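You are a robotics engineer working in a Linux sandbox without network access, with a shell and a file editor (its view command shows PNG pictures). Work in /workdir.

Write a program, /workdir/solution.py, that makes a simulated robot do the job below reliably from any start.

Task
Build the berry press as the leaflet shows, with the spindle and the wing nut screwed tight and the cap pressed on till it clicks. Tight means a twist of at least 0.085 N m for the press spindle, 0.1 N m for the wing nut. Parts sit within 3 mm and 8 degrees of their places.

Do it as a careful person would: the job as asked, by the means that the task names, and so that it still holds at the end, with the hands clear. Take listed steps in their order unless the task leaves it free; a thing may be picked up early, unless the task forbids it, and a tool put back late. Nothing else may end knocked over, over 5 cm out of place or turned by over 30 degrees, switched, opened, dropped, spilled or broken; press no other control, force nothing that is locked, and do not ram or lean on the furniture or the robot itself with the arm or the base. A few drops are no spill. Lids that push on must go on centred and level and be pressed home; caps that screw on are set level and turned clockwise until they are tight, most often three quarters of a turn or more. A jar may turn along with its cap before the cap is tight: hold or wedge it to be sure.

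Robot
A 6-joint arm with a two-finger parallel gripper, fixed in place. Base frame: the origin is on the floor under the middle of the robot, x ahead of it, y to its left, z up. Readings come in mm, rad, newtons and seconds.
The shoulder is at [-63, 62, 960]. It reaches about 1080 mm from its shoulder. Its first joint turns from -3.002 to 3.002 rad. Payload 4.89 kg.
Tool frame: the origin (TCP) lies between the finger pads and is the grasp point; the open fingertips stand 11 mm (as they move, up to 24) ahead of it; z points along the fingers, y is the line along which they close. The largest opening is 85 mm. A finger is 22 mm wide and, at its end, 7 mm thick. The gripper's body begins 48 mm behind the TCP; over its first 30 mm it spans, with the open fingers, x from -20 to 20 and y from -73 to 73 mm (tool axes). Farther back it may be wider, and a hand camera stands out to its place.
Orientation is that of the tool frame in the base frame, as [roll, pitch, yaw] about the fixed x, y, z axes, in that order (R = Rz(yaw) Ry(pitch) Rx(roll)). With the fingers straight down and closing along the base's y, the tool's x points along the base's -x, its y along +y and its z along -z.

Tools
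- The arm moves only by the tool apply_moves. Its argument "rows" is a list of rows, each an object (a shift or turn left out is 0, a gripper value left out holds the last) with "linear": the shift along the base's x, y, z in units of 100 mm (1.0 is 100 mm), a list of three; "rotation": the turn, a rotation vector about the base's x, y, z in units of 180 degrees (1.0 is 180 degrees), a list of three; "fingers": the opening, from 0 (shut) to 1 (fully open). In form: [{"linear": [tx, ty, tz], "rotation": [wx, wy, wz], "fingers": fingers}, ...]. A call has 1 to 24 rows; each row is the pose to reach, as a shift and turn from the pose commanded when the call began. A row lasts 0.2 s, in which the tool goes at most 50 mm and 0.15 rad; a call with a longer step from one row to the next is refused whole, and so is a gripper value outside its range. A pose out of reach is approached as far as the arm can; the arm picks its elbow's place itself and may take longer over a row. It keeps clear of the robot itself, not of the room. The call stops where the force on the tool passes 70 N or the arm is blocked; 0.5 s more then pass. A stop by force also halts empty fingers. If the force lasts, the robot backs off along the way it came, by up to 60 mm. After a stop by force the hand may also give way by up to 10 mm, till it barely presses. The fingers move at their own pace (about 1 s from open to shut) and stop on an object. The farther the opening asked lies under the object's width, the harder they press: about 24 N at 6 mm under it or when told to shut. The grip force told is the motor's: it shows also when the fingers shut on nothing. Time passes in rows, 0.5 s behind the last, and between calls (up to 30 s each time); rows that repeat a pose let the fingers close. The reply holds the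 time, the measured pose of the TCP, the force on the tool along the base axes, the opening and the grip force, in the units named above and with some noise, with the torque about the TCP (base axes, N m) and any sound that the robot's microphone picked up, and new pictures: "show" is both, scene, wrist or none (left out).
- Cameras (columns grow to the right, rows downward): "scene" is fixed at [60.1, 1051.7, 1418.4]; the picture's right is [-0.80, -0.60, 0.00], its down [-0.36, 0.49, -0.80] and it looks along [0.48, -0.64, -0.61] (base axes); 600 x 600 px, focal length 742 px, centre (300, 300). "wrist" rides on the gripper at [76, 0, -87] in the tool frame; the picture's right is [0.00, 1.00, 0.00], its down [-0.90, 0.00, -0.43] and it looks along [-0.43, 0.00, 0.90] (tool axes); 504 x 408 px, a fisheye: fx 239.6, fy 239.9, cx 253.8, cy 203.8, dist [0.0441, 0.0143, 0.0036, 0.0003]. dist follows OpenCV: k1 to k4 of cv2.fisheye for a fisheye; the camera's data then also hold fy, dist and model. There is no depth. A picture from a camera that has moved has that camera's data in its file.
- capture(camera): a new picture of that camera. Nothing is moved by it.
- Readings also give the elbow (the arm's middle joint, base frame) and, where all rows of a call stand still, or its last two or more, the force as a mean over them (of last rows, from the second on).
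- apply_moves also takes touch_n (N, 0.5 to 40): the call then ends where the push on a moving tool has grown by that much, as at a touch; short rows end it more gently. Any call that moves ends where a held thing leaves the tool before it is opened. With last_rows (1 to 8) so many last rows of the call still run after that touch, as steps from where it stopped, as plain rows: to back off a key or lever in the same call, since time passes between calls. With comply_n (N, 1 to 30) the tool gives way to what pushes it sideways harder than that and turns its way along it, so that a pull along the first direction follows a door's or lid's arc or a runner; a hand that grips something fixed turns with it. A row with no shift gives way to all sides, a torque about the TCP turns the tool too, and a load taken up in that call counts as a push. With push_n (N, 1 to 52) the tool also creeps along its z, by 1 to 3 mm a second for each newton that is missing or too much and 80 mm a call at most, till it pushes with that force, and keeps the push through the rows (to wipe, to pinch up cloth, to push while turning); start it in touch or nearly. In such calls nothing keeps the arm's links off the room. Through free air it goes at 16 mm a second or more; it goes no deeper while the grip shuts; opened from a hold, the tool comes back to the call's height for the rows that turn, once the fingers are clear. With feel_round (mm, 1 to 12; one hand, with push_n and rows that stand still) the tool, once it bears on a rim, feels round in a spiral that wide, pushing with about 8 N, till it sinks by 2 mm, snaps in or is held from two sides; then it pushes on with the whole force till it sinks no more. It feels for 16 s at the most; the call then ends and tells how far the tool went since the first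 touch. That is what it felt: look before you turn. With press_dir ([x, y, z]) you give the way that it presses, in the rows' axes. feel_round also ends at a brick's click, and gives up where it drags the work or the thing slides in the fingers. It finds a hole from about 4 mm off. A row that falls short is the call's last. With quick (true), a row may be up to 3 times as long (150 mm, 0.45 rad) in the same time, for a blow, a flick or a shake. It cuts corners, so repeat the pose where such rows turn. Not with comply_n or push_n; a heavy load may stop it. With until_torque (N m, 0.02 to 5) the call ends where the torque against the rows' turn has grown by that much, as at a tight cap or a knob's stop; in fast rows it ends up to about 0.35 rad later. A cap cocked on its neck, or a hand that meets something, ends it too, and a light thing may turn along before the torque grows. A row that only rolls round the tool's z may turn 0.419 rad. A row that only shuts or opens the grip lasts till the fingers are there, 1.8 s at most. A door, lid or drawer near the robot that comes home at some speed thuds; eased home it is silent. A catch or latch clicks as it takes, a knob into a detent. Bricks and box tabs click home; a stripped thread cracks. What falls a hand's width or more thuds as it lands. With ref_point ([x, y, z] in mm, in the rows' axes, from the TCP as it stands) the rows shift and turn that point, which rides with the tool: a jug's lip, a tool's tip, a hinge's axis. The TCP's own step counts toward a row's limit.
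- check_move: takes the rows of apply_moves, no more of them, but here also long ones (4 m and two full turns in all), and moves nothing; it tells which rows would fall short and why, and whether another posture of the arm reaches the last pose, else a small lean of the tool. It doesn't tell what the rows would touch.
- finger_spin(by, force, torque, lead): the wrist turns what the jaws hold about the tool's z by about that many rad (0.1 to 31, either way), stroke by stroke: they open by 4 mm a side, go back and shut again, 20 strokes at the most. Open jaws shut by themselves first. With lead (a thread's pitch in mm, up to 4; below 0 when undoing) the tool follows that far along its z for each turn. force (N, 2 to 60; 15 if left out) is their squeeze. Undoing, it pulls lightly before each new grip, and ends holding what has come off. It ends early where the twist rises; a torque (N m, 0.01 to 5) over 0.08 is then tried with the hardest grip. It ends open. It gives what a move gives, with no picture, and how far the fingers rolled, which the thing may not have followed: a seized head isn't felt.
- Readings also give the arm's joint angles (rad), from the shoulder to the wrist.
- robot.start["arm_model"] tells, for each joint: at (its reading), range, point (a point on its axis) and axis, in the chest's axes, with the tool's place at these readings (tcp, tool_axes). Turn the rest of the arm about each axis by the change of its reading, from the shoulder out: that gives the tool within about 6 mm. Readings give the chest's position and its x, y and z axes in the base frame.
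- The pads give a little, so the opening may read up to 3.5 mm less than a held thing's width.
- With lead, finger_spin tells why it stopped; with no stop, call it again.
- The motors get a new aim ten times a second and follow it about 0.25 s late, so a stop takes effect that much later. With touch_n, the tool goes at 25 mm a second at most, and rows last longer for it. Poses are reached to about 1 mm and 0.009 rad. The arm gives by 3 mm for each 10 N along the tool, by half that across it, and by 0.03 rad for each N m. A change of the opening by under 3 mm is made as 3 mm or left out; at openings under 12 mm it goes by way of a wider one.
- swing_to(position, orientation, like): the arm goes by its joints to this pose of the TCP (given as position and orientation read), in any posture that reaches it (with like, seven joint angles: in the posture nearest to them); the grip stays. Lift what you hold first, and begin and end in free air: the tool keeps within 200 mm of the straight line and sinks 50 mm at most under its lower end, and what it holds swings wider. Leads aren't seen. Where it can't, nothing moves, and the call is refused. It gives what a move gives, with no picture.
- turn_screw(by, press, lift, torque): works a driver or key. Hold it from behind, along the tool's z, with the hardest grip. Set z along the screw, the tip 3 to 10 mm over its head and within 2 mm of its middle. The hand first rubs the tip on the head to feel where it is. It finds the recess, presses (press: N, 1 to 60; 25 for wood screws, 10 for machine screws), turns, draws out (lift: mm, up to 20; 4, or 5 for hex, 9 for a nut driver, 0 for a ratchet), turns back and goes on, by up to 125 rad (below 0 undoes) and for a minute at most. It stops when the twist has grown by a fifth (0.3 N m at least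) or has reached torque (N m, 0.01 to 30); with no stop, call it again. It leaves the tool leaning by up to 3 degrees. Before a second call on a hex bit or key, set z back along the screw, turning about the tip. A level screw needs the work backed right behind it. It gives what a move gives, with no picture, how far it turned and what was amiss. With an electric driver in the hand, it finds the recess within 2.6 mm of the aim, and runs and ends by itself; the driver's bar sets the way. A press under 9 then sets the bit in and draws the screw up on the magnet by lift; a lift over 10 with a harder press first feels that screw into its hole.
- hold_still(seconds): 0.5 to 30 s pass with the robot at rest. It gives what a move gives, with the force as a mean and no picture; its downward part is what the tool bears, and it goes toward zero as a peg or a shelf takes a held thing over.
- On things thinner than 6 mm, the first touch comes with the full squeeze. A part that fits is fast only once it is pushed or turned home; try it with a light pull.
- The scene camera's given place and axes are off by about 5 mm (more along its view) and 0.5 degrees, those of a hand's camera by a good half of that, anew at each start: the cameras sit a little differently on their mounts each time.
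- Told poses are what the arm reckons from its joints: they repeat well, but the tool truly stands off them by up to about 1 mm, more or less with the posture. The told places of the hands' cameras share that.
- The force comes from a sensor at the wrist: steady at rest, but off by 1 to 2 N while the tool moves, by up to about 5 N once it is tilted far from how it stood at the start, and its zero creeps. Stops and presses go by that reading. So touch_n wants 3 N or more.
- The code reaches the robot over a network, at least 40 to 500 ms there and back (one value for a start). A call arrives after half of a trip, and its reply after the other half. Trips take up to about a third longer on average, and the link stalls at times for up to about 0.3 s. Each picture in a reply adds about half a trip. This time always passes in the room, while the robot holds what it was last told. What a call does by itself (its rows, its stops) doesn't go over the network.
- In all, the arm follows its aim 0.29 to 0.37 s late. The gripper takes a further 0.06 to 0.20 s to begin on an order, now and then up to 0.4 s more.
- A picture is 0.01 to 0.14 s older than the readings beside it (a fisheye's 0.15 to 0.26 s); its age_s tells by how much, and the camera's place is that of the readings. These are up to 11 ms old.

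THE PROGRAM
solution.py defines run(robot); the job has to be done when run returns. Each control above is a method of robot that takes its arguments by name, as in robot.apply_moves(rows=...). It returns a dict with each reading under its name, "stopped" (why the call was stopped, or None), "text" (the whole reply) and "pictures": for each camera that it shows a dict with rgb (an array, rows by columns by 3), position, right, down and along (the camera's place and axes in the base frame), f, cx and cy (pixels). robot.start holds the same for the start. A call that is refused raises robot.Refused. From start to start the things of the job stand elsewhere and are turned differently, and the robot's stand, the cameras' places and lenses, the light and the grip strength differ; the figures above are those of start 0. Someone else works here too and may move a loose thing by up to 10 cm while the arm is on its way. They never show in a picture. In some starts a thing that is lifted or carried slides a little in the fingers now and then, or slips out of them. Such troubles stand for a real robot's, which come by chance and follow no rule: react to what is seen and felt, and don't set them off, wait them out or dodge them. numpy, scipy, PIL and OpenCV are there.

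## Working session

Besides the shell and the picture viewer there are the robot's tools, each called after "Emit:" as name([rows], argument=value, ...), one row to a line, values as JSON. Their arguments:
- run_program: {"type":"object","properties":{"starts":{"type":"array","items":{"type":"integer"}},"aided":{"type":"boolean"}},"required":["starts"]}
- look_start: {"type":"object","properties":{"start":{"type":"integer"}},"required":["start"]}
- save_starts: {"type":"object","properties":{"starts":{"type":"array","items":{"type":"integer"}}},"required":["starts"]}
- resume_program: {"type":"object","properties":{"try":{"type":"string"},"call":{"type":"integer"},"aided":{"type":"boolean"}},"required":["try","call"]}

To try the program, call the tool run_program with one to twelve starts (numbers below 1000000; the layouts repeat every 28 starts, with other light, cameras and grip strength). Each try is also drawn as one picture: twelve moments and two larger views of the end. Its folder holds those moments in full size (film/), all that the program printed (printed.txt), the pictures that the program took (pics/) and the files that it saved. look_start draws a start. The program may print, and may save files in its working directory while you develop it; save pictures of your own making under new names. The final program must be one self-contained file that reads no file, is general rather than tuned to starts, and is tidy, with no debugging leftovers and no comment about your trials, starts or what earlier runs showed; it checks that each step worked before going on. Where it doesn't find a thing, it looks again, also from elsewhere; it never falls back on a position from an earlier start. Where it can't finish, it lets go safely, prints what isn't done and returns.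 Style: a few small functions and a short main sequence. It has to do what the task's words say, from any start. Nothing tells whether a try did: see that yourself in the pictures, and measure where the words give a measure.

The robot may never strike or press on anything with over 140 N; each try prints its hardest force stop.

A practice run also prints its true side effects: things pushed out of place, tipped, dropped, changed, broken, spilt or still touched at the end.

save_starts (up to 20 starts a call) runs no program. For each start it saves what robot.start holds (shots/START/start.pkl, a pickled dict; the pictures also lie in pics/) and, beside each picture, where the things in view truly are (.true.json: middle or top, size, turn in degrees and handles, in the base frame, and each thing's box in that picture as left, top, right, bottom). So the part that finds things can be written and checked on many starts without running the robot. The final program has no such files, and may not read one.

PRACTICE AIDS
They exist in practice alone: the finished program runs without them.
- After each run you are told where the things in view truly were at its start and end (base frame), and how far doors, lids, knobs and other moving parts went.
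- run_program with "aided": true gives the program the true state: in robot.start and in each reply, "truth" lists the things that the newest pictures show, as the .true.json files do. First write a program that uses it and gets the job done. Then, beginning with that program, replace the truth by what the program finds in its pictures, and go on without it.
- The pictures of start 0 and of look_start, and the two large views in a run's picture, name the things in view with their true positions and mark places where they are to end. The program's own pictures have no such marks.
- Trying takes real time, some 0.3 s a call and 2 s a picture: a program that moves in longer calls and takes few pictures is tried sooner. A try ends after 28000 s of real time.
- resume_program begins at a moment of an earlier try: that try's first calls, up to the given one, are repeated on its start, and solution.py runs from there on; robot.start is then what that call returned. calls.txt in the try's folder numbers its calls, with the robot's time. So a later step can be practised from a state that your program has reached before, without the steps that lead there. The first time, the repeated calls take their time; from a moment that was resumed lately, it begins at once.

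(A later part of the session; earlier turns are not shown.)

```bash
cd /workdir && cat src/6_build.py
```

```text
# ---------------------------------------------------------------- picking and placing

SPINDLE_TWIST, NUT_TWIST = 0.12, 0.18       # N m, with a margin over what the task asks


@dataclass
class Grip:
    """The tool's poses that take a part and set it down, and the width between the fingers."""
    here: np.ndarray
    there: np.ndarray
    width: float
    cost: float


def crowding(bench, part, pose, width):
    """A cost for how near the open hand comes to other things than the part."""
    gaps = bench.gaps(pose, width + SLACK, 10, part)
    return 0.5 * ((10 - gaps) ** 2).sum() + 500 * (0.8 - gaps).clip(0).sum()


def is_awkward(bench, part, grip, margin=0):
    costs = [crowding(bench, part, pose, grip.width + 2 * margin) for pose in (grip.here, raised(grip.there, 10))]
    return grip.cost + strain(grip.here) + sum(costs) > AWKWARD


def easiest_way(seat, period, in_hand):
    """Of the turns at which a part fits its seat, the one that the arm reaches best."""
    ways = [seat @ spin(turn) for turn in np.arange(0, 2 * PI, period or PI / 6)]
    return min(ways, key=lambda way: strain(raised(way @ inv(in_hand), 60)))


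def grips_for_seats(part, seats, leans=None):
    """Ways to take an upright part to any of the seats. A tall one that leans is best taken so that it can't swing."""
    for hold, seat in product(part.kind.holds, seats):
        for yaw, lean in product(hold.yaws, hold.leans if leans is None else leans):
            tips = frame(hold.tips + 11 * abs(np.sin(lean)) * UP, yaw * UP) @ frame(turn=(0, lean, 0))
            grip = tips @ frame(fingertips(hold.width) * UP) @ DOWN
            there = easiest_way(seat, part.kind.period, inv(grip)) @ grip
            swing = abs((part.pose @ spin(yaw))[2, 0]) if part.kind.holder else 0
            yield Grip(part.pose @ grip, there, hold.width, hold.cost + 60 * abs(lean) + 400 * swing)


def grip_that_turns(part, tips, lean, place, turn, width, cost):
    """A grip with the fingertips at a pose, leaning along its x, that sets the part down turned back by so much."""
    tips = raised(tips, max(part.bottom + 1.5 + 11 * abs(np.sin(lean)) - tips[2, 3], 0))
    here = tips @ frame(turn=(0, lean, 0)) @ frame(fingertips(width) * UP) @ DOWN
    turned = frame(turn=(0, -turn, 0)) @ inv(tips)
    after = Thing(part.kind, turned @ part.pose)
    there = place @ shifted(turned, (*-after.middle[:2], -after.bottom)) @ here
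    return [Grip(here @ spin(roll), there @ spin(roll), width, cost + 20 * (lean * np.cos(roll) > 0.6))
            for roll in (0, PI)]


def level_hold(part):
    """The hold on a fallen part at which the fingers close level."""
    return min(part.kind.holds, key=lambda hold: round(abs((part.pose @ spin(hold.yaws[0]))[2, 1])))


def grips_for_turning(part, places):
    """Ways to turn a fallen part toward upright, leaning one way to take it and the other to set it down.
    The wing nut can't turn far enough for that: it is set on a wing, past its balance."""
    kind, hold = part.kind, level_hold(part)
    turn = min(part.slant - kind.rests[kind.rests.index(part.tilt) - 1], 2.0)
    for yaw, lean in product([0] if part.lies else hold.yaws, (0.7, 0.87)):
        tips = frame(apply(part.pose, kind.waist * UP), (part.heading + yaw) * UP)
        for place in (place @ spin(way) for place in places for way in (hold.yaws if kind.holder else ANY_YAW)):
            yield from grip_that_turns(part, tips, lean, place, turn, hold.width, norm(turn_of(inv(place) @ tips)))


def grips_for_laying(bench, part):
    """Ways to lay a fallen part on a free place, pointing so that the hand can come at it to turn it."""
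    def effort(place):
        hand = place @ frame(20 * UP, (0, 0.8, 0)) @ frame(30 * UP) @ DOWN @ spin(PI)
        return strain(hand) + crowding(bench, part, hand, width)

    free, width = bench.free_place(part), level_hold(part).width
    place = min((frame(free, yaw * UP) for yaw in ANY_YAW), key=effort)
    if part.kind is SPINDLE:
        holds = [(0, along, -5, abs(along)) for along in (0, -30, 30)]
    else:
        holds = [(0, 0, -5, 0), (PI / 2, 0, -5, 0) if part.lies else (0, 0, 3.5, 60)]
    for (across, along, height, cost), lean in product(holds, np.arange(-0.6, 0.7, 0.3)):
        tips = frame(part.middle + along * part.pose[:3, 2] + height * UP, (part.heading + across) * UP)
        yield from grip_that_turns(part, tips, lean, place @ spin(across), 0,
                                   part.kind.height if across else width, cost + 60 * abs(lean))


def choose_grip(bench, part, grips):
    """The grip with most room and ease at both ends of its way, preferring one that has not been tried."""
    def effort(grip):
        at_end = max(strain(grip.there), strain(raised(grip.there, 60)))
        return grip.cost + strain(grip.here) + strain(raised(grip.here, lift)) + at_end

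    lift, least, choice = np.ptp(part.points[:, 2]) + 20, np.inf, None
    for cost, grip in sorted(((effort(grip), grip) for grip in grips), key=lambda pair: pair[0]):
        if cost < least:
            cost += sum(crowding(bench, part, pose, grip.width) for pose in (grip.here, grip.there))
            cost += 40 * sum(apart(gripper(0), grip.here, tried) < 15 for tried in bench.tried)
            least, choice = (cost, grip) if cost < least else (least, choice)
    return choice


def pick(bench, part, grip):
    arm, name, width = bench.arm, part.kind.name, grip.width
    bench.tried.append(grip.here)
    above = grip.here @ frame((apply(inv(grip.here), part.points)[:, 2].min() - fingertips(width) - 12) * UP)
    bench.travel(raised(above, bench.headroom(above, width + SLACK, 1)), width + SLACK)
    if not bench.has_stayed(part, arm.view()):
        raise Trouble(f"the {name} has moved")
    short = arm.feel_to(grip.here)
    if arm.reply["stopped"]:
        arm.move(raised(arm.pose, 1.5))
    if short < 3:
        arm.set_fingers(0)
    if short >= 3 or abs(arm.opening - width) > 3:
        part.score = 0
        raise Trouble(f"the fingers missed the {name}")
    in_hand = frame((inv(arm.pose) @ grip.here)[:3, 3] * (1, 0, 1)) @ inv(grip.here) @ part.pose
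    if not part.has_heading:
        in_hand = in_hand @ spin(np.arctan2(-in_hand[1, 0], in_hand[1, 1]))
    bench.loose.remove(part)
    bench.load = Load(part.kind, in_hand, width=width, taken_at=arm.pose)
    arm.move(raised(grip.here, 20), step=10)
    bench.check_load()


def lower(bench, goal, near_enough=5, at_worst=0):
    """Lowers the held part to the goal; where it catches, pushes gently and then feels round for the way in."""
    arm, goal = bench.arm, goal.copy()
    for feel in ({}, {"feel_round": 4}, {}, {"feel_round": 6}):
        short = arm.feel_to(raised(goal, -3)) - 3
        bench.check_load()
        if short > 2.5 and arm.reply["stopped"]:
            arm.press(10, press_dir=[0, 0, -1], **feel)
            goal[:2, 3], short = arm.pose[:2, 3], arm.pose[2, 3] - goal[2, 3]
        if short < near_enough:
            break
    bench.check_load()
    if short >= max(near_enough, at_worst):
        raise Trouble(f"the {bench.load.kind.name} did not go in")


def release(bench, width):
    bench.unload(bench.arm.pose)
    bench.arm.set_fingers(width + SLACK)
    bench.rise()


def set_down(bench, pose):
    bench.travel(raised(pose, SLIDE + 12))
    lower(bench, pose, at_worst=SLIDE)
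    release(bench, bench.load.width)


def fetch(bench, kind, seat):
    """Takes a part: of those that stand, the farthest. One that has fallen over or is awkward to take
    is first stood on a better place."""
    for _ in range(8):
        parts = [part for part in bench.loose if part.kind is kind]
        if not parts:
            raise Stuck(f"no {kind.name} was found")
        part = max(parts, key=lambda part: (part.score > 0, not part.tilt, norm(part.at - SHOULDER)))
        if part.score == 0:
            bench.locate_neighbours(part)
        bench.locate(part)
        if not part.tilt:
            grip = choose_grip(bench, part, grips_for_seats(part, [bench.pan.pose @ seat]))
            if not is_awkward(bench, part, grip):
                return pick(bench, part, grip)
            leans = np.arange(-0.6, 0.7, 0.15)
            grip = choose_grip(bench, part, grips_for_seats(part, bench.standing_places(part), leans))
        elif any(other.score > 0 and not other.tilt for other in parts):
            continue
        else:
            grip = choose_grip(bench, part, grips_for_turning(part, bench.standing_places(part)))
            if is_awkward(bench, part, grip, 3):
                grip = choose_grip(bench, part, grips_for_laying(bench, part))
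        pick(bench, part, grip)
        set_down(bench, grip.there)
    raise Stuck(f"the {kind.name} could not be stood up")


def line_up(bench, seat, period):
    """Brings the held part over its seat, sure that the pan is still there; gives the tool's pose that sets it in."""
    for _ in range(4):
        way = easiest_way(bench.pan.pose @ seat, period, bench.load.pose)
        goal, lift = way @ inv(bench.load.pose), bench.pan.points[:, 2].max() + 14 - way[2, 3]
        bench.travel(raised(goal, lift))
        if bench.has_stayed(bench.pan, bench.arm.view()):
            bench.arm.move(raised(goal, lift - 4))
            return goal
        bench.locate(bench.pan)
    raise Trouble("the pan keeps moving")


def sits_at(bench, part, seat):
    """Looks whether a part that was let go sits at its seat."""
    expected = Thing(part.kind, bench.pan.pose @ seat)
    views, others = bench.close_views(expected), bench.things(but=part)
    if part.kind is NUT:    # its wings may point any way
        expected = best(rated(views, Thing(NUT, expected.pose @ spin(turn)), others) for turn in np.arange(0, PI, 0.05))
    found = fit(views, expected, (1, 1, 5, 2, 2, 8 * part.has_heading), others, 6)
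    part.pose, miss = found.pose if found.score > SEEN else on_board(found.pose), inv(expected.pose) @ found.pose
    return found.score > SEEN and norm(miss[:3, 3]) < 3 and norm(turn_of(miss)) < 0.13


# ---------------------------------------------------------------- the steps of the leaflet

def set_on(bench, seat, near_enough=8):
    lower(bench, line_up(bench, seat, bench.load.kind.period), near_enough)
    release(bench, bench.load.width)


def slide_on(bench, seat):
    """For the plate, whose last few millimetres the palm can't follow past the spindle."""
    set_on(bench, raised(seat, 10))


def start_thread(bench, seat, near_enough=5):
    """Sets the held part on its thread and gives it half a turn, till a light pull shows that it has caught."""
    arm, pan, load = bench.arm, bench.pan, bench.load
    for aside in (0, 0), (1.5, 0), (-1.5, 0), (0, 1.5), (0, -1.5), (3.5, 0), (-3.5, 0), (0, 3.5), (0, -3.5):
        wound_up = bearing(pan.at) + PI / 2 - yaw_of(pan.pose) + yaw_of(DOWN @ load.pose)
        lower(bench, line_up(bench, seat @ frame((*aside, 0), wound_up * UP), 2 * PI), near_enough)
        arm.follow(between(arm.aim, arm.aim @ load.pose @ spin(PI) @ inv(load.pose)), push_n=5)
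        came_off = arm.move(raised(arm.pose, 10), step=1.2, touch_n=max(arm.reply["wrist_force"][2], 0) + 6)
        bench.check_load()
        if not came_off:
            return bench.unload(arm.pose)
    raise Trouble(f"the {load.kind.name} did not catch its thread")


def screw_spindle(bench, seat):
    arm, width = bench.arm, bench.load.width
    start_thread(bench, raised(seat, 5.5), SLIDE)
    for _ in range(6):
        arm.call("finger_spin", by=15, force=15, torque=SPINDLE_TWIST, lead=1.0)
        if "torque" in str(arm.reply["stopped"]):
            return release(bench, width)
        if arm.opening < width - 5:
            break
    raise Stuck("the spindle did not come tight")


def turn_till_tight(arm, goal):
    """Rolls the hand on to the goal; tells whether the nut came tight on the way."""
    at_rest = arm.reply["torque"][2]
    if arm.move(goal, turn=0.39, until_torque=NUT_TWIST):
        return False
    for _ in range(12):     # a fast turn springs back after its stop, so the rest goes in small steps
        arm.follow([arm.aim @ spin(0.1)] * 2)
        if arm.reply["torque"][2] - at_rest > NUT_TWIST:
            return True
    return False


def screw_nut(bench, seat):
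    """Half a turn at a time, lifting the open fingers over the wings to go back."""
    arm, load, pan = bench.arm, bench.load, bench.pan
    start_thread(bench, raised(seat, 9.4))
    half_turn = pan.pose @ spin(PI) @ inv(pan.pose)
    home = tool(apply(pan.pose @ seat, [0, 0, 2 + fingertips(load.width)]), bearing(pan.at) + PI / 2)
    for stroke in range(1, 20):
        grip = raised(home, max(9.4 - 0.75 * stroke, 0.75))
        arm.set_fingers(load.width + SLACK)
        arm.move(raised(half_turn @ grip, 30))
        arm.move(raised(grip, 30), turn=0.39)
        arm.move(grip)
        arm.set_fingers(0)
        if turn_till_tight(arm, raised(half_turn @ grip, -0.75)):
            return release(bench, load.width)
    raise Stuck("the wing nut did not come tight")


def press_cap(bench, seat):
    """Sets the cap on the spindle's tip, then presses it with the shut fingertips till it clicks."""
    arm = bench.arm
    arm.clicked = False
    set_on(bench, raised(seat, 2), 5)
    top = tool(apply(bench.pan.pose @ seat, [0, 0, 18.5 + fingertips(0)]), bearing(bench.pan.at))
    arm.move(raised(top, 20))
    arm.set_fingers(0)
    arm.feel_to(raised(top, -2))
    for force in (15, 30, 42, 52):
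        if force <= 30 or not arm.clicked:
            arm.press(force)
    arm.move(raised(arm.pose, 60))
    if not arm.clicked:
        raise Stuck("the cap did not click")


def leaflet_steps():
    """Each part, its seat in the pan's frame and how it is fitted. Every other stave goes in first, to leave room."""
    sockets = [spin(k * PI / 5) @ frame((48.35, 0, 24)) for k in (0, 2, 4, 6, 8, 1, 3, 5, 7, 9)]
    stack = [(HOOP, 78, 0, set_on), (SPINDLE, 24, 0, screw_spindle), (PLATE, 34, 0, slide_on),
             (BLOCK, 100, 0, set_on), (BLOCK, 114, PI / 2, set_on), (WASHER, 128, 0, set_on),
             (NUT, 136, 0, screw_nut), (CAP, 153, 0, press_cap)]
    return ([(STAVE, seat, set_on) for seat in sockets]
            + [(kind, frame(height * UP, yaw * UP), action) for kind, height, yaw, action in stack])


def install(bench, kind, seat, action):
    """Fetches a part and fits it; after a mishap, tries again with a new grip."""
    for _ in range(8):
        try:
            if bench.load:
                set_down(bench, bench.load.taken_at)
                bench.locate(bench.pan)
            fetch(bench, kind, seat)
            action(bench, seat)
            if sits_at(bench, bench.loose[-1], seat):
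                return bench.build_in(bench.loose[-1], seat)
            raise (Trouble if action in (set_on, slide_on) else Stuck)(f"the {kind.name} is not at its seat")
        except Trouble as trouble:
            print(f"Trying again: {trouble}.")
            bench.back_off()
    raise Stuck(f"the {kind.name} could not be fitted")


def let_go(bench):
    """Sets down what the hand still holds: where it was taken, or else right under the hand."""
    try:
        bench.back_off()
        if bench.load:
            set_down(bench, bench.load.taken_at)
    except (Trouble, Stuck, bench.arm.robot.Refused):
        if bench.load:
            bench.arm.feel_to(raised(bench.arm.pose, -200))
            release(bench, bench.load.width)


def run(robot):
    bench, steps = Bench(robot), leaflet_steps()
    try:
        bench.take_stock()
        while steps:
            install(bench, *steps[0])
            steps.pop(0)
        print("The press is built.")
    except (Trouble, Stuck, robot.Refused) as reason:
        print(f"Stopped: {reason}. Not done: {', '.join(kind.name for kind, _, _ in steps)}.")
        let_go(bench)
```

```bash
cd /workdir && cat src/4_arm.py src/5_bench.py
```

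```text
# ---------------------------------------------------------------- the arm

DOWN = frame(turn=(0, PI, 0))
SHOULDER = np.array([60.0, 0.0, 960.0])     # on the first joint's axis


class Trouble(Exception):
    """A step did not work out, but may be tried again."""


class Stuck(Exception):
    """The job can't go on."""


def tool(at, yaw, lean=(0, 0, 0)):
    return frame(at, lean) @ spin(yaw) @ DOWN


def bearing(point):
    """The way that the arm faces when its wrist is over this point."""
    x, y = point[:2] - SHOULDER[:2]
    return np.arctan2(y, x) - np.arcsin(min(133.3 / np.hypot(x, y), 1))


def wrist_of(pose):
    """The wrist's pose for a pose of the tool: x along its middle joint's axis, y along its first's."""
    centre = pose[:3, 3] - 242 * pose[:3, 2]
    level = frame(centre, bearing(centre) * UP)
    return level @ frame(turn=(0, np.arctan2(-level[:3, 0] @ pose[:3, 2], -pose[2, 2]), 0))


def strain(pose):
    """A cost under 4 for poses that the arm reaches with ease, rising steeply toward its limits."""
    wrist = wrist_of(pose)
    reach = apply(wrist, (-99.7, -133.3, 0)) - SHOULDER
    nearest = 175 + 0.7 * max(-reach[2], 0)     # below the shoulder, the robot's body is in the forearm's way
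    roll = abs(np.arctan2(wrist[:3, 0] @ pose[:3, 1], -wrist[:3, 0] @ pose[:3, 0]))
    fold = np.arcsin(-wrist[:3, 1] @ pose[:3, 2])   # toward the forearm, which the open fingers would touch
    return max(norm(reach) - 793, nearest - norm(reach), 0) ** 2 + 4e3 * max(roll - 2.6, fold - 0.75, 0) + roll


def between(start, goal, step=45, turn=0.135):
    """Evenly spaced poses up to the goal; the hand rolls the way that its last joint allows."""
    ends = []
    for pose in (start, goal):
        facing = bearing(pose[:3, 3])
        ends.append(np.r_[pose[:3, 3], facing + wrap(yaw_of(pose @ DOWN) - facing), lean_of(-pose[:3, 2])])
    change = ends[1] - ends[0]
    count = int(np.ceil(max(norm(change[:3]) / step, norm(change[3:]) / turn, 1)))
    return [tool(q[:3], q[3], q[4:]) for q in np.linspace(*ends, count + 1)[1:]]


def viewpoint(point, offset, roll=0):
    """A pose from which the point lies at this offset in the tool's axes, leaning outward if it is far."""
    poses = [tool(point, bearing(point)) @ frame(turn=(0, -lean, 0)) @ spin(roll) @ frame(-np.array(offset))
             for lean in np.arange(0, 0.8, 0.1)]
    return min(poses, key=lambda pose: strain(pose) + 50 * (1 + pose[2, 2]))


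class Arm:
    """The robot, moved by poses in the base frame."""

    def __init__(self, robot):
        self.robot, self.mount, self.clicked = robot, np.eye(4), False
        self.read(robot.start)
        self.aim = self.pose

    def read(self, reply):
        self.reply, self.opening = reply, reply["opening"]
        self.pose = frame(reply["position"], Rotation.from_euler("xyz", reply["orientation"]).as_rotvec())
        self.clicked |= any(sound in str(reply.get("heard")) for sound in ("snap", "click"))

    def call(self, control, **arguments):
        """Runs a control that moves the tool as it sees fit."""
        self.read(getattr(self.robot, control)(**arguments))
        self.aim = self.pose

    def follow(self, path, opening=None, **options):
        """Runs along the poses; tells whether it came to their end."""
        fingers = {} if opening is None else {"fingers": min(opening, 85) / 85}
        while path:
            poses, path = path[:24], path[24:]
            rows = [dict(linear=list((pose[:3, 3] - self.aim[:3, 3]) / 100),
                         rotation=list(turn_of(pose @ inv(self.aim)) / PI), **fingers) for pose in poses]
            self.call("apply_moves", rows=rows, **options)
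            miss = inv(poses[-1]) @ self.pose
            shift, turn = norm(miss[:3, 3]), norm(turn_of(miss))
            if self.reply["stopped"]:
                return False
            if shift < 1.5 and turn < 0.02:
                self.aim = poses[-1] @ frame(miss[:3, 3] / 2, turn_of(miss) / 2)
            elif path and (shift > 30 or turn > 0.1):
                return False
            elif path:
                path = between(self.aim, path[0]) + path[1:]
        return True

    def move(self, goal, opening=None, step=45, turn=0.135, **options):
        return self.follow(between(self.aim, goal, step, turn) + [goal], opening, **options)

    def feel_to(self, goal):
        """Moves gently till the goal or a touch; tells how far above the goal it is then."""
        self.move(goal, step=3.5, touch_n=4)
        return self.pose[2, 3] - goal[2, 3]

    def press(self, force, **options):
        self.call("apply_moves", rows=[{}] * 8, push_n=force, **options)

    def set_fingers(self, opening):
        self.follow([self.aim], opening)

    def view(self):
        picture = self.robot.capture(camera="wrist")["pictures"]["wrist"]
        return View(picture, Thing(gripper(round(self.opening)), self.pose), self.mount)


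# ---------------------------------------------------------------- the bench

WORK_AREA = (200, -100), (790, 1000)
SURVEYS = ([(400, y) for y in range(850, 0, -160)] + [(560, y) for y in range(110, 800, 160)],
           [(600, y) for y in range(830, 0, -160)] + [(360, y) for y in range(110, 950, 160)])
SLACK = 14      # how much wider than a part the fingers open
SLIDE = 28      # how far a part may slide down in the fingers


@dataclass(eq=False)
class Load(Thing):
    """The part in the hand, with its pose in the tool's frame."""
    width: float = 0.0
    taken_at: np.ndarray = None     # the tool's pose when it was taken


def on_board(pose):
    return frame((*pose[:2, 3], BOARD_TOP), yaw_of(pose) * UP)


class Bench:
    """What is known of the things on the bench, and the ways to move and look among them."""

    def __init__(self, robot):
        self.arm = Arm(robot)
        self.board = self.leaflet = self.load = None
        self.pan = None     # with all that has been built into it
        self.loose = []
        self.holders = []
        self.tried = []     # the tool's poses for the grips so far

    def things(self, but=None):
        return [thing for thing in [self.pan] + self.loose if thing not in (None, but)]

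    def build_in(self, part, seat):
        self.loose.remove(part)
        solids = [solid.placed(seat) for solid in part.kind.solids]
        self.pan.kind = Kind(PAN.name, self.pan.kind.solids + solids, PAN.period)

    def carried(self, pose):
        return [Thing(self.load.kind, pose @ self.load.pose)] if self.load else []

    def unload(self, pose):
        """Counts the part in the hand as loose again, to be looked for where this pose of the tool puts it."""
        self.loose += self.carried(pose)
        self.load = None

    def gaps(self, pose, opening, enough, but=None):
        """The room between the hand, with its load, and each thing."""
        hand = [Thing(gripper(round(opening)), pose), Thing(CAMERA, pose), Thing(WRIST, wrist_of(pose))]
        around = filter(None, [TABLE, self.board, self.leaflet] + self.holders + self.things(but))
        return np.array([min(gap(part, thing, enough) for part in hand + self.carried(pose)) for thing in around])

    def free_place(self, part):
        """A place on the board, near the part, with room round it."""
        places = apply(self.board.pose, [(x, y, 10) for x in range(-100, 51, 25) for y in range(-325, 326, 25)])
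        taken = np.vstack([thing.points for thing in self.things(but=part) + self.holders])
        return min(places, key=lambda place: norm(place - part.at) - 9 * min(norm(taken - place, axis=1).min(), 90))

    def standing_places(self, part):
        """Poses at which a part can be stood: the nearest empty holders if it needs one, else a free place."""
        empty = [holder.pose for holder in self.holders if holder.kind is part.kind.holder
                 and not any(overlap(holder, thing) for thing in self.things(but=part))]
        return sorted(empty, key=lambda pose: norm(pose[:3, 3] - SHOULDER))[:3] or [frame(self.free_place(part))]

    def is_sunk(self, thing):
        """Whether a fit has put a thing into the table or the board."""
        foot = (*thing.middle[:2], thing.bottom + 3)
        return any(top.kind.solids[0].distance(apply(inv(top.pose), [foot])) < -2 for top in (TABLE, self.board))

    def has_room(self, thing, others):
        """Whether a thing can be at its place: clear of the others, and on the board if it stands in a holder."""
        beside_board = BOARD.solids[0].distance(apply(inv(self.board.pose), [(*thing.at[:2], TABLE_TOP)]))[0] > 0
        if beside_board and thing.kind.holder and not thing.lies:
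            return False
        return thing.gleams or not any(overlap(thing, other) for other in others)   # the spindle's fall shifts things

    def headroom(self, pose, opening, room):
        """How far the hand has to go up from this pose to have that much room."""
        lifts = (lift for lift in range(0, 200, 10) if self.gaps(raised(pose, lift), opening, room).min() >= room)
        return next(lifts, 200)

    def rise(self):
        arm = self.arm
        arm.move(raised(arm.aim, self.headroom(arm.aim, arm.opening, 15)), step=20)

    def travel(self, goal, opening=None, near_enough=8):
        """Goes to the goal over whatever stands in the way. A load is carried low and gently."""
        arm = self.arm
        path = [arm.aim] + between(arm.aim, goal, 40, 0.4)
        if self.load:
            path[1:-1] = [raised(pose, min(arm.aim[2, 3], goal[2, 3]) - pose[2, 3]) for pose in path[1:-1]]
        heights = np.array([pose[2, 3] for pose in path])
        for k, pose in enumerate(path[1:-1], 1):
            if lift := self.headroom(pose, max(opening or 0, arm.opening), SLIDE + 4 if self.load else 18):
                heights[k - 1:k + 2] = heights[k - 1:k + 2].clip(pose[2, 3] + lift)
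        heights = np.minimum(np.maximum.accumulate(heights), np.maximum.accumulate(heights[::-1])[::-1])
        path = [raised(pose, height - pose[2, 3]) for pose, height in zip(path, heights)]
        corners, step = [arm.aim, path[0]] + path + [path[-1], goal], 20 if self.load else 45
        rows = [pose for start, end in zip(corners, corners[1:]) for pose in between(start, end, step)]
        arrived = arm.follow(rows, opening)
        self.check_load()
        if "force" in str(arm.reply["stopped"]):
            raise Stuck("the hand ran into something")
        if not arrived or norm(arm.pose[:3, 3] - goal[:3, 3]) > near_enough:
            raise Trouble(f"the arm stopped on its way ({arm.reply['stopped']})")

    def check_load(self):
        if self.load and (self.arm.opening < self.load.width - 5 or self.arm.reply["grip_force"] < 4):
            self.unload(raised(self.arm.pose, self.load.taken_at[2, 3] - self.arm.pose[2, 3]))
            raise Trouble(f"the {self.loose[-1].kind.name} slipped out of the fingers")

    def back_off(self):
        """After a mishap: lets go of what isn't being carried, and gets clear."""
        if not self.load:
            self.arm.set_fingers(self.arm.opening + SLACK)
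        self.rise()

    def view_from(self, pose):
        self.travel(raised(pose, self.headroom(pose, 85, 25)), None if self.load else 85, 80)
        return self.arm.view()

    def close_views(self, thing):
        points = thing.points
        middle, height = (points.min(0) + points.max(0)) / 2, np.ptp(points[:, 2])
        poses = [viewpoint(middle, (20, side, 65 + height / 2)) for side in (-45, 45)]
        poses.sort(key=lambda pose: norm(pose[:3, 3] - self.arm.aim[:3, 3]))
        return [self.view_from(pose) for pose in poses]

    def side_views(self, part):
        """Slanting pictures from across its heading, or of its ends if it lies, as far as the arm reaches."""
        roll = wrap(bearing(part.at) - part.heading + PI / 2 * part.lies, PI)
        poses = [viewpoint(part.middle, (40, side, 40), roll) for side in (-120, 120)]
        return [self.view_from(pose) for pose in poses if strain(pose) < min(map(strain, poses)) + 50]

    def survey(self, places):
        return [self.view_from(viewpoint(np.array([x, y, BOARD_TOP]), (35, 0, 215))) for x, y in places]

    def find_pan(self, sweep):
        """Looks at the pan from all round, which also tells how the camera sits on its mount."""
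        guess = next(pan for pan in sweep.candidates(PAN, resting_poses(PAN)) if self.has_room(pan, [self.leaflet]))
        stations = (40, 155, 2.4, 0), (20, 165, 0.8, 0), (-15, 155, 0, 0.5), (60, 155, -0.8, 0), (0, 155, -2.4, 0)
        poses = [frame(guess.at, (bearing(guess.at) + yaw) * UP) @ frame((ahead, 0, height), (0, -lean, 0)) @ DOWN
                 for ahead, height, yaw, lean in stations]
        pan = calibrate([self.view_from(pose) for pose in poses], guess)
        return pan if pan.score > SURE else None

    def find_board(self, sweep):
        poses = [frame((0, 0, TABLE_TOP), turn * UP) for turn in np.radians(np.arange(-5, 5.1, 0.5))]
        guesses = islice(sweep.candidates(BOARD, poses), 6)
        self.board = best(fit(sweep.views, guess, (3, 3, 0, 0, 0, 1), (), 2) for guess in guesses)
        self.leaflet = Thing(LEAFLET, self.board.pose @ frame((273, 0, 0)))

    def search(self, sweep, wanted, but=None):
        """The likeliest places for so many parts of each wanted kind, clear of the board and the other things."""
        others = [self.leaflet] + [thing for thing in self.things(but) if thing.score > SEEN]
        ways = [(kind, tilt) for kind in wanted for tilt in kind.rests
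                if tilt < PI and (but or not (tilt and kind.holder))]
        guesses = []
        for kind, tilt in ways:
            shape = in_holder(kind) if not tilt else HIGHLIGHT if kind is SPINDLE else kind
            outlines = sweep.candidates(shape, resting_poses(kind, tilt))
            things = (Thing(kind, outline.pose) for outline in outlines)
            guesses += islice((thing for thing in things if self.has_room(thing, others)), 3 * wanted[kind] + 4)
        fits = [fit_resting(nearest_views(sweep.views, guess), guess, others) for guess in guesses]
        found, missing = [], dict(wanted)
        for thing in sorted(fits, key=lambda thing: -thing.score):
            if missing[thing.kind] and not self.is_sunk(thing) and self.has_room(thing, others + found):
                found.append(thing)
                missing[thing.kind] -= 1
        return found

    def take_stock(self):
        """Finds the board, the pan and the parts; looks a second time, from elsewhere, if any is in doubt."""
        views, count = [], sum(sum(wanted.values()) for wanted in KIT)
        for places in SURVEYS:
            views += self.survey(places)
            if not self.pan:
                sweep = Sweep(views, *WORK_AREA)
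                self.find_board(sweep)
                self.pan = self.find_pan(sweep)
            sweep, self.loose = Sweep(views, *WORK_AREA), []
            self.find_board(sweep)
            for wanted in KIT:
                self.loose += self.search(sweep, wanted)
            self.holders = [Thing(part.kind.holder, part.pose) for part in self.loose if part.kind.holder]
            if self.pan and sum(part.score > SURE for part in self.loose) == count:
                return
        if not self.pan:
            raise Stuck("the pan was not found")

    def measure(self, thing, guess):
        """Measures a thing from close by, if two pictures in a row show it near the guess."""
        views = self.close_views(guess)
        others = self.things(but=thing) + self.carried(self.arm.pose)
        found = fit_pan(views, guess, others) if thing is self.pan else fit_resting(views, guess, others, close=True)
        weakest = min(rated([view], found, others).score for view in views)
        needed = CERTAIN if found.gleams or thing.kind is STAVE and found.lies else SURE
        if found.score < needed or weakest < 0.45 * found.score or self.is_sunk(found):
            return False
        if thing.kind.mark:
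            found = orient_by_mark(views, found)
        elif thing.kind is NUT:
            found = orient_nut(self.side_views(found), found, others)
        elif thing.kind is CAP:
            found = orient_cap(self.side_views(found) if found.lies else views, found)
        thing.pose, thing.score = found.pose, found.score
        return True

    def locate(self, thing):
        """Measures where a thing is now; if it isn't there, looks round the place and then everywhere."""
        if thing.score > 0 and self.measure(thing, thing):
            return
        middle = thing.at[:2]
        nearby = middle + [(-60, -70), (40, 0), (-60, 70), (0, 90)], (middle - 150, middle + 150)
        for places, area in (nearby, *((places, WORK_AREA) for places in SURVEYS)):
            views = self.survey(places)
            guesses = self.search(Sweep(views, *area), {thing.kind: 3}, thing)
            if thing.kind is SPINDLE:
                guesses.append(propped_spindle(views, self.pan, middle))
            for guess in sorted(guesses, key=lambda guess: -guess.score):
                if thing is self.pan:
                    guess.pose = shifted(thing.pose, (guess.at - thing.at) * (1, 1, 0))
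                if guess.score > SEEN and self.measure(thing, guess):
                    return
        thing.score = 0
        raise Trouble(f"the {thing.kind.name} was not found")

    def locate_neighbours(self, part):
        """Measures anew whatever may have been moved up against a part."""
        for thing in self.things(but=part):
            if thing.score > 0 and not thing.kind.holder and gap(part, thing, 130) < 130:
                self.locate(thing)

    def has_stayed(self, thing, view):
        """Whether a new picture shows the thing where it was measured."""
        others = self.things(but=thing) + self.carried(self.arm.pose)
        found = fit([view], thing, (3, 3, 0, 0, 0, 4 * thing.has_heading), others, 6)
        sight = thing.middle - view.camera[:3, 3]
        shift = norm(np.cross(found.points - thing.points, sight), axis=1).max() / norm(sight)
        return found.score > SEEN and (shift < 3 or thing.gleams)     # a highlight wanders with the viewpoint
```

```bash
cd /workdir && cat src/1_geometry.py src/2_parts.py
```

```text
"""Builds the berry press: parts are found by fitting their edges to the wrist camera's pictures."""
from dataclasses import dataclass
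from functools import cached_property, lru_cache
from itertools import islice, product

import cv2
import numpy as np
from numpy.linalg import inv, norm
from scipy.optimize import minimize
from scipy.spatial.transform import Rotation

PI = np.pi
UP = np.array([0.0, 0.0, 1.0])


# ---------------------------------------------------------------- geometry (mm, rad, 4 x 4 poses)

def frame(at=(0, 0, 0), turn=(0, 0, 0)):
    pose = np.eye(4)
    pose[:3, :3], pose[:3, 3] = Rotation.from_rotvec(turn).as_matrix(), at
    return pose


def spin(angle):
    return frame(turn=angle * UP)


def shifted(pose, by):
    return frame(by) @ pose


def raised(pose, height):
    return shifted(pose, height * UP)


def apply(pose, points):
    return np.asarray(points) @ pose[:3, :3].T + pose[:3, 3]


def turn_of(pose):
    return Rotation.from_matrix(pose[:3, :3]).as_rotvec()


def wrap(angle, period=2 * PI):
    return (angle + period / 2) % period - period / 2


def lean_of(axis):
    """The rotation vector that takes the vertical to this axis."""
    about = np.cross(UP, axis)
    return about / max(norm(about), 1e-9) * np.arctan2(norm(about), axis[2])


def yaw_of(pose):
    return turn_of(frame(turn=-lean_of(pose[:3, 2])) @ pose)[2]


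def ring(radius):
    angles = np.linspace(0, 2 * PI, int(16 + radius), endpoint=False)
    return radius / np.cos(angles[1] / 2) * np.c_[np.cos(angles), np.sin(angles)]


def oblong(x0, x1, y0, y1, yaw=0.0):
    return np.array([(x0, y0), (x1, y0), (x1, y1), (x0, y1)]) @ spin(yaw)[:2, :2].T


class Prism:
    """A convex outline, perhaps with a hole, drawn out from z0 to z1."""

    def __init__(self, outline, z0, z1, hole=None, top_only=False):
        self.outline, self.z0, self.z1, self.inner, self.top_only = outline, z0, z1, hole, top_only
        self.normals, self.offsets = self.sides(outline)
        self.hole = None if hole is None else self.sides(hole)
        self.spacing = np.clip(np.ptp(outline, axis=0).max() / 12, 2.5, 15)
        rims = [(np.c_[o, np.full(len(o), z)]) for o in (outline, hole) if o is not None
                for z in ([z1] if top_only else [z0, z1])]
        self.rims = np.vstack([self.along(a, b) for rim in rims for a, b in zip(rim, np.roll(rim, -1, 0))])

    def placed(self, pose):
        """The same solid at an upright pose."""
        outline, hole = (o if o is None else o @ pose[:2, :2].T + pose[:2, 3] for o in (self.outline, self.inner))
        return Prism(outline, self.z0 + pose[2, 3], self.z1 + pose[2, 3], hole, self.top_only)

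    @staticmethod
    def sides(outline):
        step = np.roll(outline, -1, 0) - outline
        normals = np.c_[step[:, 1], -step[:, 0]] / norm(step, axis=1)[:, None]
        return normals, (normals * outline).sum(1)

    def along(self, a, b):
        count = max(1, round(norm(b - a) / self.spacing))
        points = a + (b - a) * (np.arange(count)[:, None] + 0.5) / count
        return np.c_[points, np.tile((b - a) / norm(b - a), (count, 1))]

    def uprights(self, corners):
        return [self.along(np.r_[corner, self.z0], np.r_[corner, self.z1]) for corner in corners]

    def edges(self, eye):
        """Points and directions of the edges and the silhouette."""
        facing = self.normals @ eye[:2] > self.offsets
        sharp = (facing != np.roll(facing, 1)) | (len(facing) == 4)
        return np.vstack([self.rims] + self.uprights([] if self.top_only else self.outline[sharp]))

    def hides(self, points, eye, slack=0.2):
        ray = eye - points
        rate = np.c_[ray[:, :2] @ self.normals.T, ray[:, 2], -ray[:, 2]] + 1e-9
        reach = -(self.excess(points) + slack) / rate
        enter = np.where(rate < 0, reach, 0).max(1).clip(0)
        leave = np.where(rate > 0, reach, 1).min(1).clip(None, 1)
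        if self.hole is None:
            return enter < leave
        walls = [((points + ray * t[:, None])[:, :2] @ self.hole[0].T - self.hole[1]).max(1) for t in (enter, leave)]
        return (enter < leave) & (np.maximum(*walls) > slack)

    def excess(self, points):
        return np.c_[points[:, :2] @ self.normals.T - self.offsets, points[:, 2] - self.z1, self.z0 - points[:, 2]]

    def distance(self, points):
        outside = self.excess(points).max(1)
        if self.hole is None:
            return outside
        return np.maximum(outside, (self.hole[1] - points[:, :2] @ self.hole[0].T).min(1))


def tube(radius, bore, z0, z1, **options):
    return Prism(ring(radius), z0, z1, ring(bore) if bore else None, **options)


def box(x0, x1, half_width, z0, z1, **options):
    return Prism(oblong(x0, x1, -half_width, half_width), z0, z1, **options)


# ---------------------------------------------------------------- the kit (origins: middle of the underside)

TABLE_TOP, BOARD_TOP = 740.0, 750.0
AWKWARD = 200       # the cost from which a grip only serves to move a part to a better place


@dataclass(frozen=True)
class Hold:
    """Where the fingertips go on a part, the width between them, and the yaws of the tool that fit there."""
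    tips: tuple
    width: float
    yaws: tuple = (0, PI)
    cost: float = 0.0
    leans: tuple = (0, -0.2, 0.2, -0.4, 0.4)


@dataclass(eq=False)
class Kind:
    name: str
    solids: list
    period: float = 0.0             # the turn about z after which it looks the same; 0 if it is round
    holds: tuple = ()
    leans: tuple = ()               # tilts at which it may rest against the board's edge
    holder: "Kind" = None           # what it stands in on the board
    rests: tuple = (0,)             # tilts about its y at which it can rest: upright, on its side, upside down
    waist: float = 0.0              # the height at which it is taken to be turned up
    mark: tuple = ()                # x and the range of z at which a stud or a thread tells its ends apart

    @cached_property
    def points(self):
        boxes = [solid for solid in self.solids if len(solid.outline) == 4]
        corners = [np.insert(solid.outline, 2, z, 1) for solid in boxes for z in (solid.z0, solid.z1)]
        uprights = [edge[:, :3] for solid in boxes for edge in solid.uprights(solid.outline)]
        return np.vstack(corners + [solid.rims[:, :3] for solid in self.solids] + uprights)

    @cached_property
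    def radius(self):
        return norm(self.points, axis=1).max()

    @cached_property
    def height(self):
        return self.points[:, 2].max()


@dataclass(eq=False)
class Thing:
    kind: Kind
    pose: np.ndarray
    score: float = 1.0              # how much of its outline the pictures showed; 0 once its place is in doubt

    @property
    def at(self):
        return self.pose[:3, 3]

    @property
    def points(self):
        return apply(self.pose, self.kind.points)

    @property
    def middle(self):
        return apply(self.pose, self.kind.height / 2 * UP)

    @property
    def bottom(self):
        return min(self.points[:, 2].min(), self.at[2])

    @property
    def slant(self):
        return np.arccos(self.pose[2, 2].clip(-1, 1))

    @property
    def tilt(self):
        return min(self.kind.rests, key=lambda rest: abs(rest - self.slant))

    @property
    def lies(self):
        return 0 < self.tilt < PI

    @property
    def gleams(self):
        return self.kind is SPINDLE and abs(self.slant - PI / 2) < 0.45

    @property
    def heading(self):
        x, y = self.pose[:2, 2] if self.lies else (self.pose[1, 1], -self.pose[0, 1])
        return np.arctan2(y, x)

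    @property
    def has_heading(self):
        return self.kind.period > 0 or self.lies


ANY_YAW = tuple(np.arange(12) * PI / 6)
SOCKETS = [Prism(oblong(41, 55.7, -13.8, 13.8, k * PI / 5), 24, 39, oblong(43.2, 53.5, -11.6, 11.6, k * PI / 5),
                 top_only=True) for k in range(10)]
SPOUT = [Prism(oblong(x - 1.3, x + 1.3, -93.5, -74), 20, 33.7, top_only=True) for x in (-12.7, 12.7)]
RIM_AND_BOSS = [tube(74.3, 70.7, 0, 34, top_only=True), tube(11.4, 5, 20, 34, top_only=True)]
PAN = Kind("pan", RIM_AND_BOSS + SPOUT + SOCKETS, 2 * PI)
STAVE = Kind("stave", [box(-4.5, 4.5, 11, 0, 68), box(-2.5, 2.5, 9, 68, 70, top_only=True),
                       box(-8.5, 8.5, 2.5, 48, 53, top_only=True)], PI,
             (Hold((0, 0, 56), 22, cost=5), Hold((0, 0, 56), 9, (PI / 2, -PI / 2))),
             holder=Kind("holder", [box(-9, 9, 16, 0, 8, top_only=True)]),
             rests=(0, 1.49, PI), waist=60, mark=(7, 44, 57))
HOOP = Kind("hoop", [tube(58, 55, 0, 14), box(57, 80, 6, 0, 14), box(-80, -57, 6, 0, 14)], PI,
            (Hold((71, 0, 2), 12, (0,)), Hold((-71, 0, 2), 12, (PI,)),      # best with the camera over the ring
             Hold((71, 0, 2), 12, (PI,), 80), Hold((-71, 0, 2), 12, (0,), 80)))
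SPINDLE = Kind("spindle", [tube(4, 0, 0, 12), tube(7, 0, 12, 130), tube(4, 0, 130, 139)], 0,
               tuple(Hold((0, 0, z), 14, ANY_YAW, cost, (0,)) for z, cost in ((88, 0), (116, AWKWARD))),
               holder=Kind("holder", [tube(14, 0, 0, 12)]), rests=(0, PI / 2, PI), waist=80, mark=(0, 82, 128))
HIGHLIGHT = Kind("highlight", [tube(3.5, 0, 0, 139)])   # all that shows well of the spindle when it lies
PLATE = Kind("plate", [tube(38.5, 0, 0, 12), tube(15, 7.5, 12, 66)], 0,
             (Hold((0, 0, 52), 29.5, ANY_YAW, leans=(0,)),), leans=(0.16,))
BLOCK = Kind("block", [Prism(oblong(-30, 30, -14, 14), 0, 14, ring(7.6))], PI,
             (Hold((0, 0, 2), 28), Hold((0, 0, 2), 60, (PI / 2, -PI / 2), 100)))
WASHER = Kind("washer", [tube(14, 7.6, 0, 8)], 0, (Hold((0, 0, 1.5), 27.5, ANY_YAW),), leans=(0.45, 0.75))
NUT = Kind("wing nut", [tube(13, 7.6, 0, 16), box(12, 41, 3.5, 4, 15), box(-41, -12, 3.5, 4, 15)], PI,
           tuple(Hold((0, 0, z), 26, cost=cost, leans=(0,)) for z, cost in ((2, 0), (5, 30), (11.5, AWKWARD))),
           rests=(0, PI), waist=6)
CAP = Kind("cap", [tube(10.5, 0, 0, 18.5)], 0, (Hold((0, 0, 6), 21.6, ANY_YAW),), rests=(0, PI / 2, PI), waist=9.25)
KIT = {HOOP: 1}, {SPINDLE: 1}, {PLATE: 1}, {STAVE: 10}, {BLOCK: 2}, {NUT: 1, CAP: 1, WASHER: 1}   # lookalikes together

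TABLE = Thing(Kind("table", [box(0, 1400, 1400, -40, 0, top_only=True)]), frame(TABLE_TOP * UP))
BOARD = Kind("board", [box(-143.5, 143.5, 368, -40, 10, top_only=True)], PI)
LEAFLET = Kind("leaflet", [box(0.47 * z - 125, 125, 250, z, z + 25) for z in range(0, 250, 25)])


def fingertips(opening):
    """How far the fingertips stand ahead of the TCP."""
    return np.interp(opening, [0, 20, 40, 60, 85], [24, 23.7, 22, 19, 11])


@lru_cache
def gripper(opening):
    """The hand's shape; its knuckles are drawn out backward, to stand for their way in."""
    tip, inner = fingertips(opening), opening / 2
    halves = [(11, inner, inner + 8, tip - 22, tip), (11, inner, inner + 15, tip - 40, tip - 22),
              (14, inner + 2, inner + 34, tip - 60, tip - 38), (19, inner + 2, max(inner + 30, 64), -130, tip - 58)]
    fingers = [Prism(oblong(-x, x, y0, y1, yaw), z0, z1) for x, y0, y1, z0, z1 in halves for yaw in (0, PI)]
    return Kind("gripper", fingers + [box(-20, 20, 45, -80, -48), box(-58, 50, 45, -290, -80)])


CAMERA = Kind("camera", [box(45, 98, 16, -115, -83)])
WRIST = Kind("wrist", [Prism(oblong(-150, 0, -190, 55), -50, 50)])


def gap(a, b, enough):
    """About the least distance between two things, if it is under enough."""
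    least = enough
    for p, q in ((a, b), (b, a)):
        points, (low, high) = apply(inv(q.pose), p.points), (q.kind.points.min(0), q.kind.points.max(0))
        points = points[((points > (*low[:2] - enough, -np.inf)) & (points < high + enough)).all(1)]
        if len(points):
            least = min(least, *(solid.distance(points).min() for solid in q.kind.solids))
    return least


def apart(kind, pose, other):
    """How far any point of a part moves from one pose to the other."""
    return norm(apply(pose - other, kind.points), axis=1).max()


def overlap(a, b):
    """Whether the middle of one thing lies on the other, as seen from above."""
    def covers(thing, solid, place):
        height = apply(thing.pose, (solid.z0 + solid.z1) / 2 * UP)[2]
        return solid.distance(apply(inv(thing.pose), [(*place[:2], height)])) < (2 if a.lies or b.lies else 8)
    return any(covers(p, solid, q.middle) for p, q in ((a, b), (b, a)) for solid in p.kind.solids)
```

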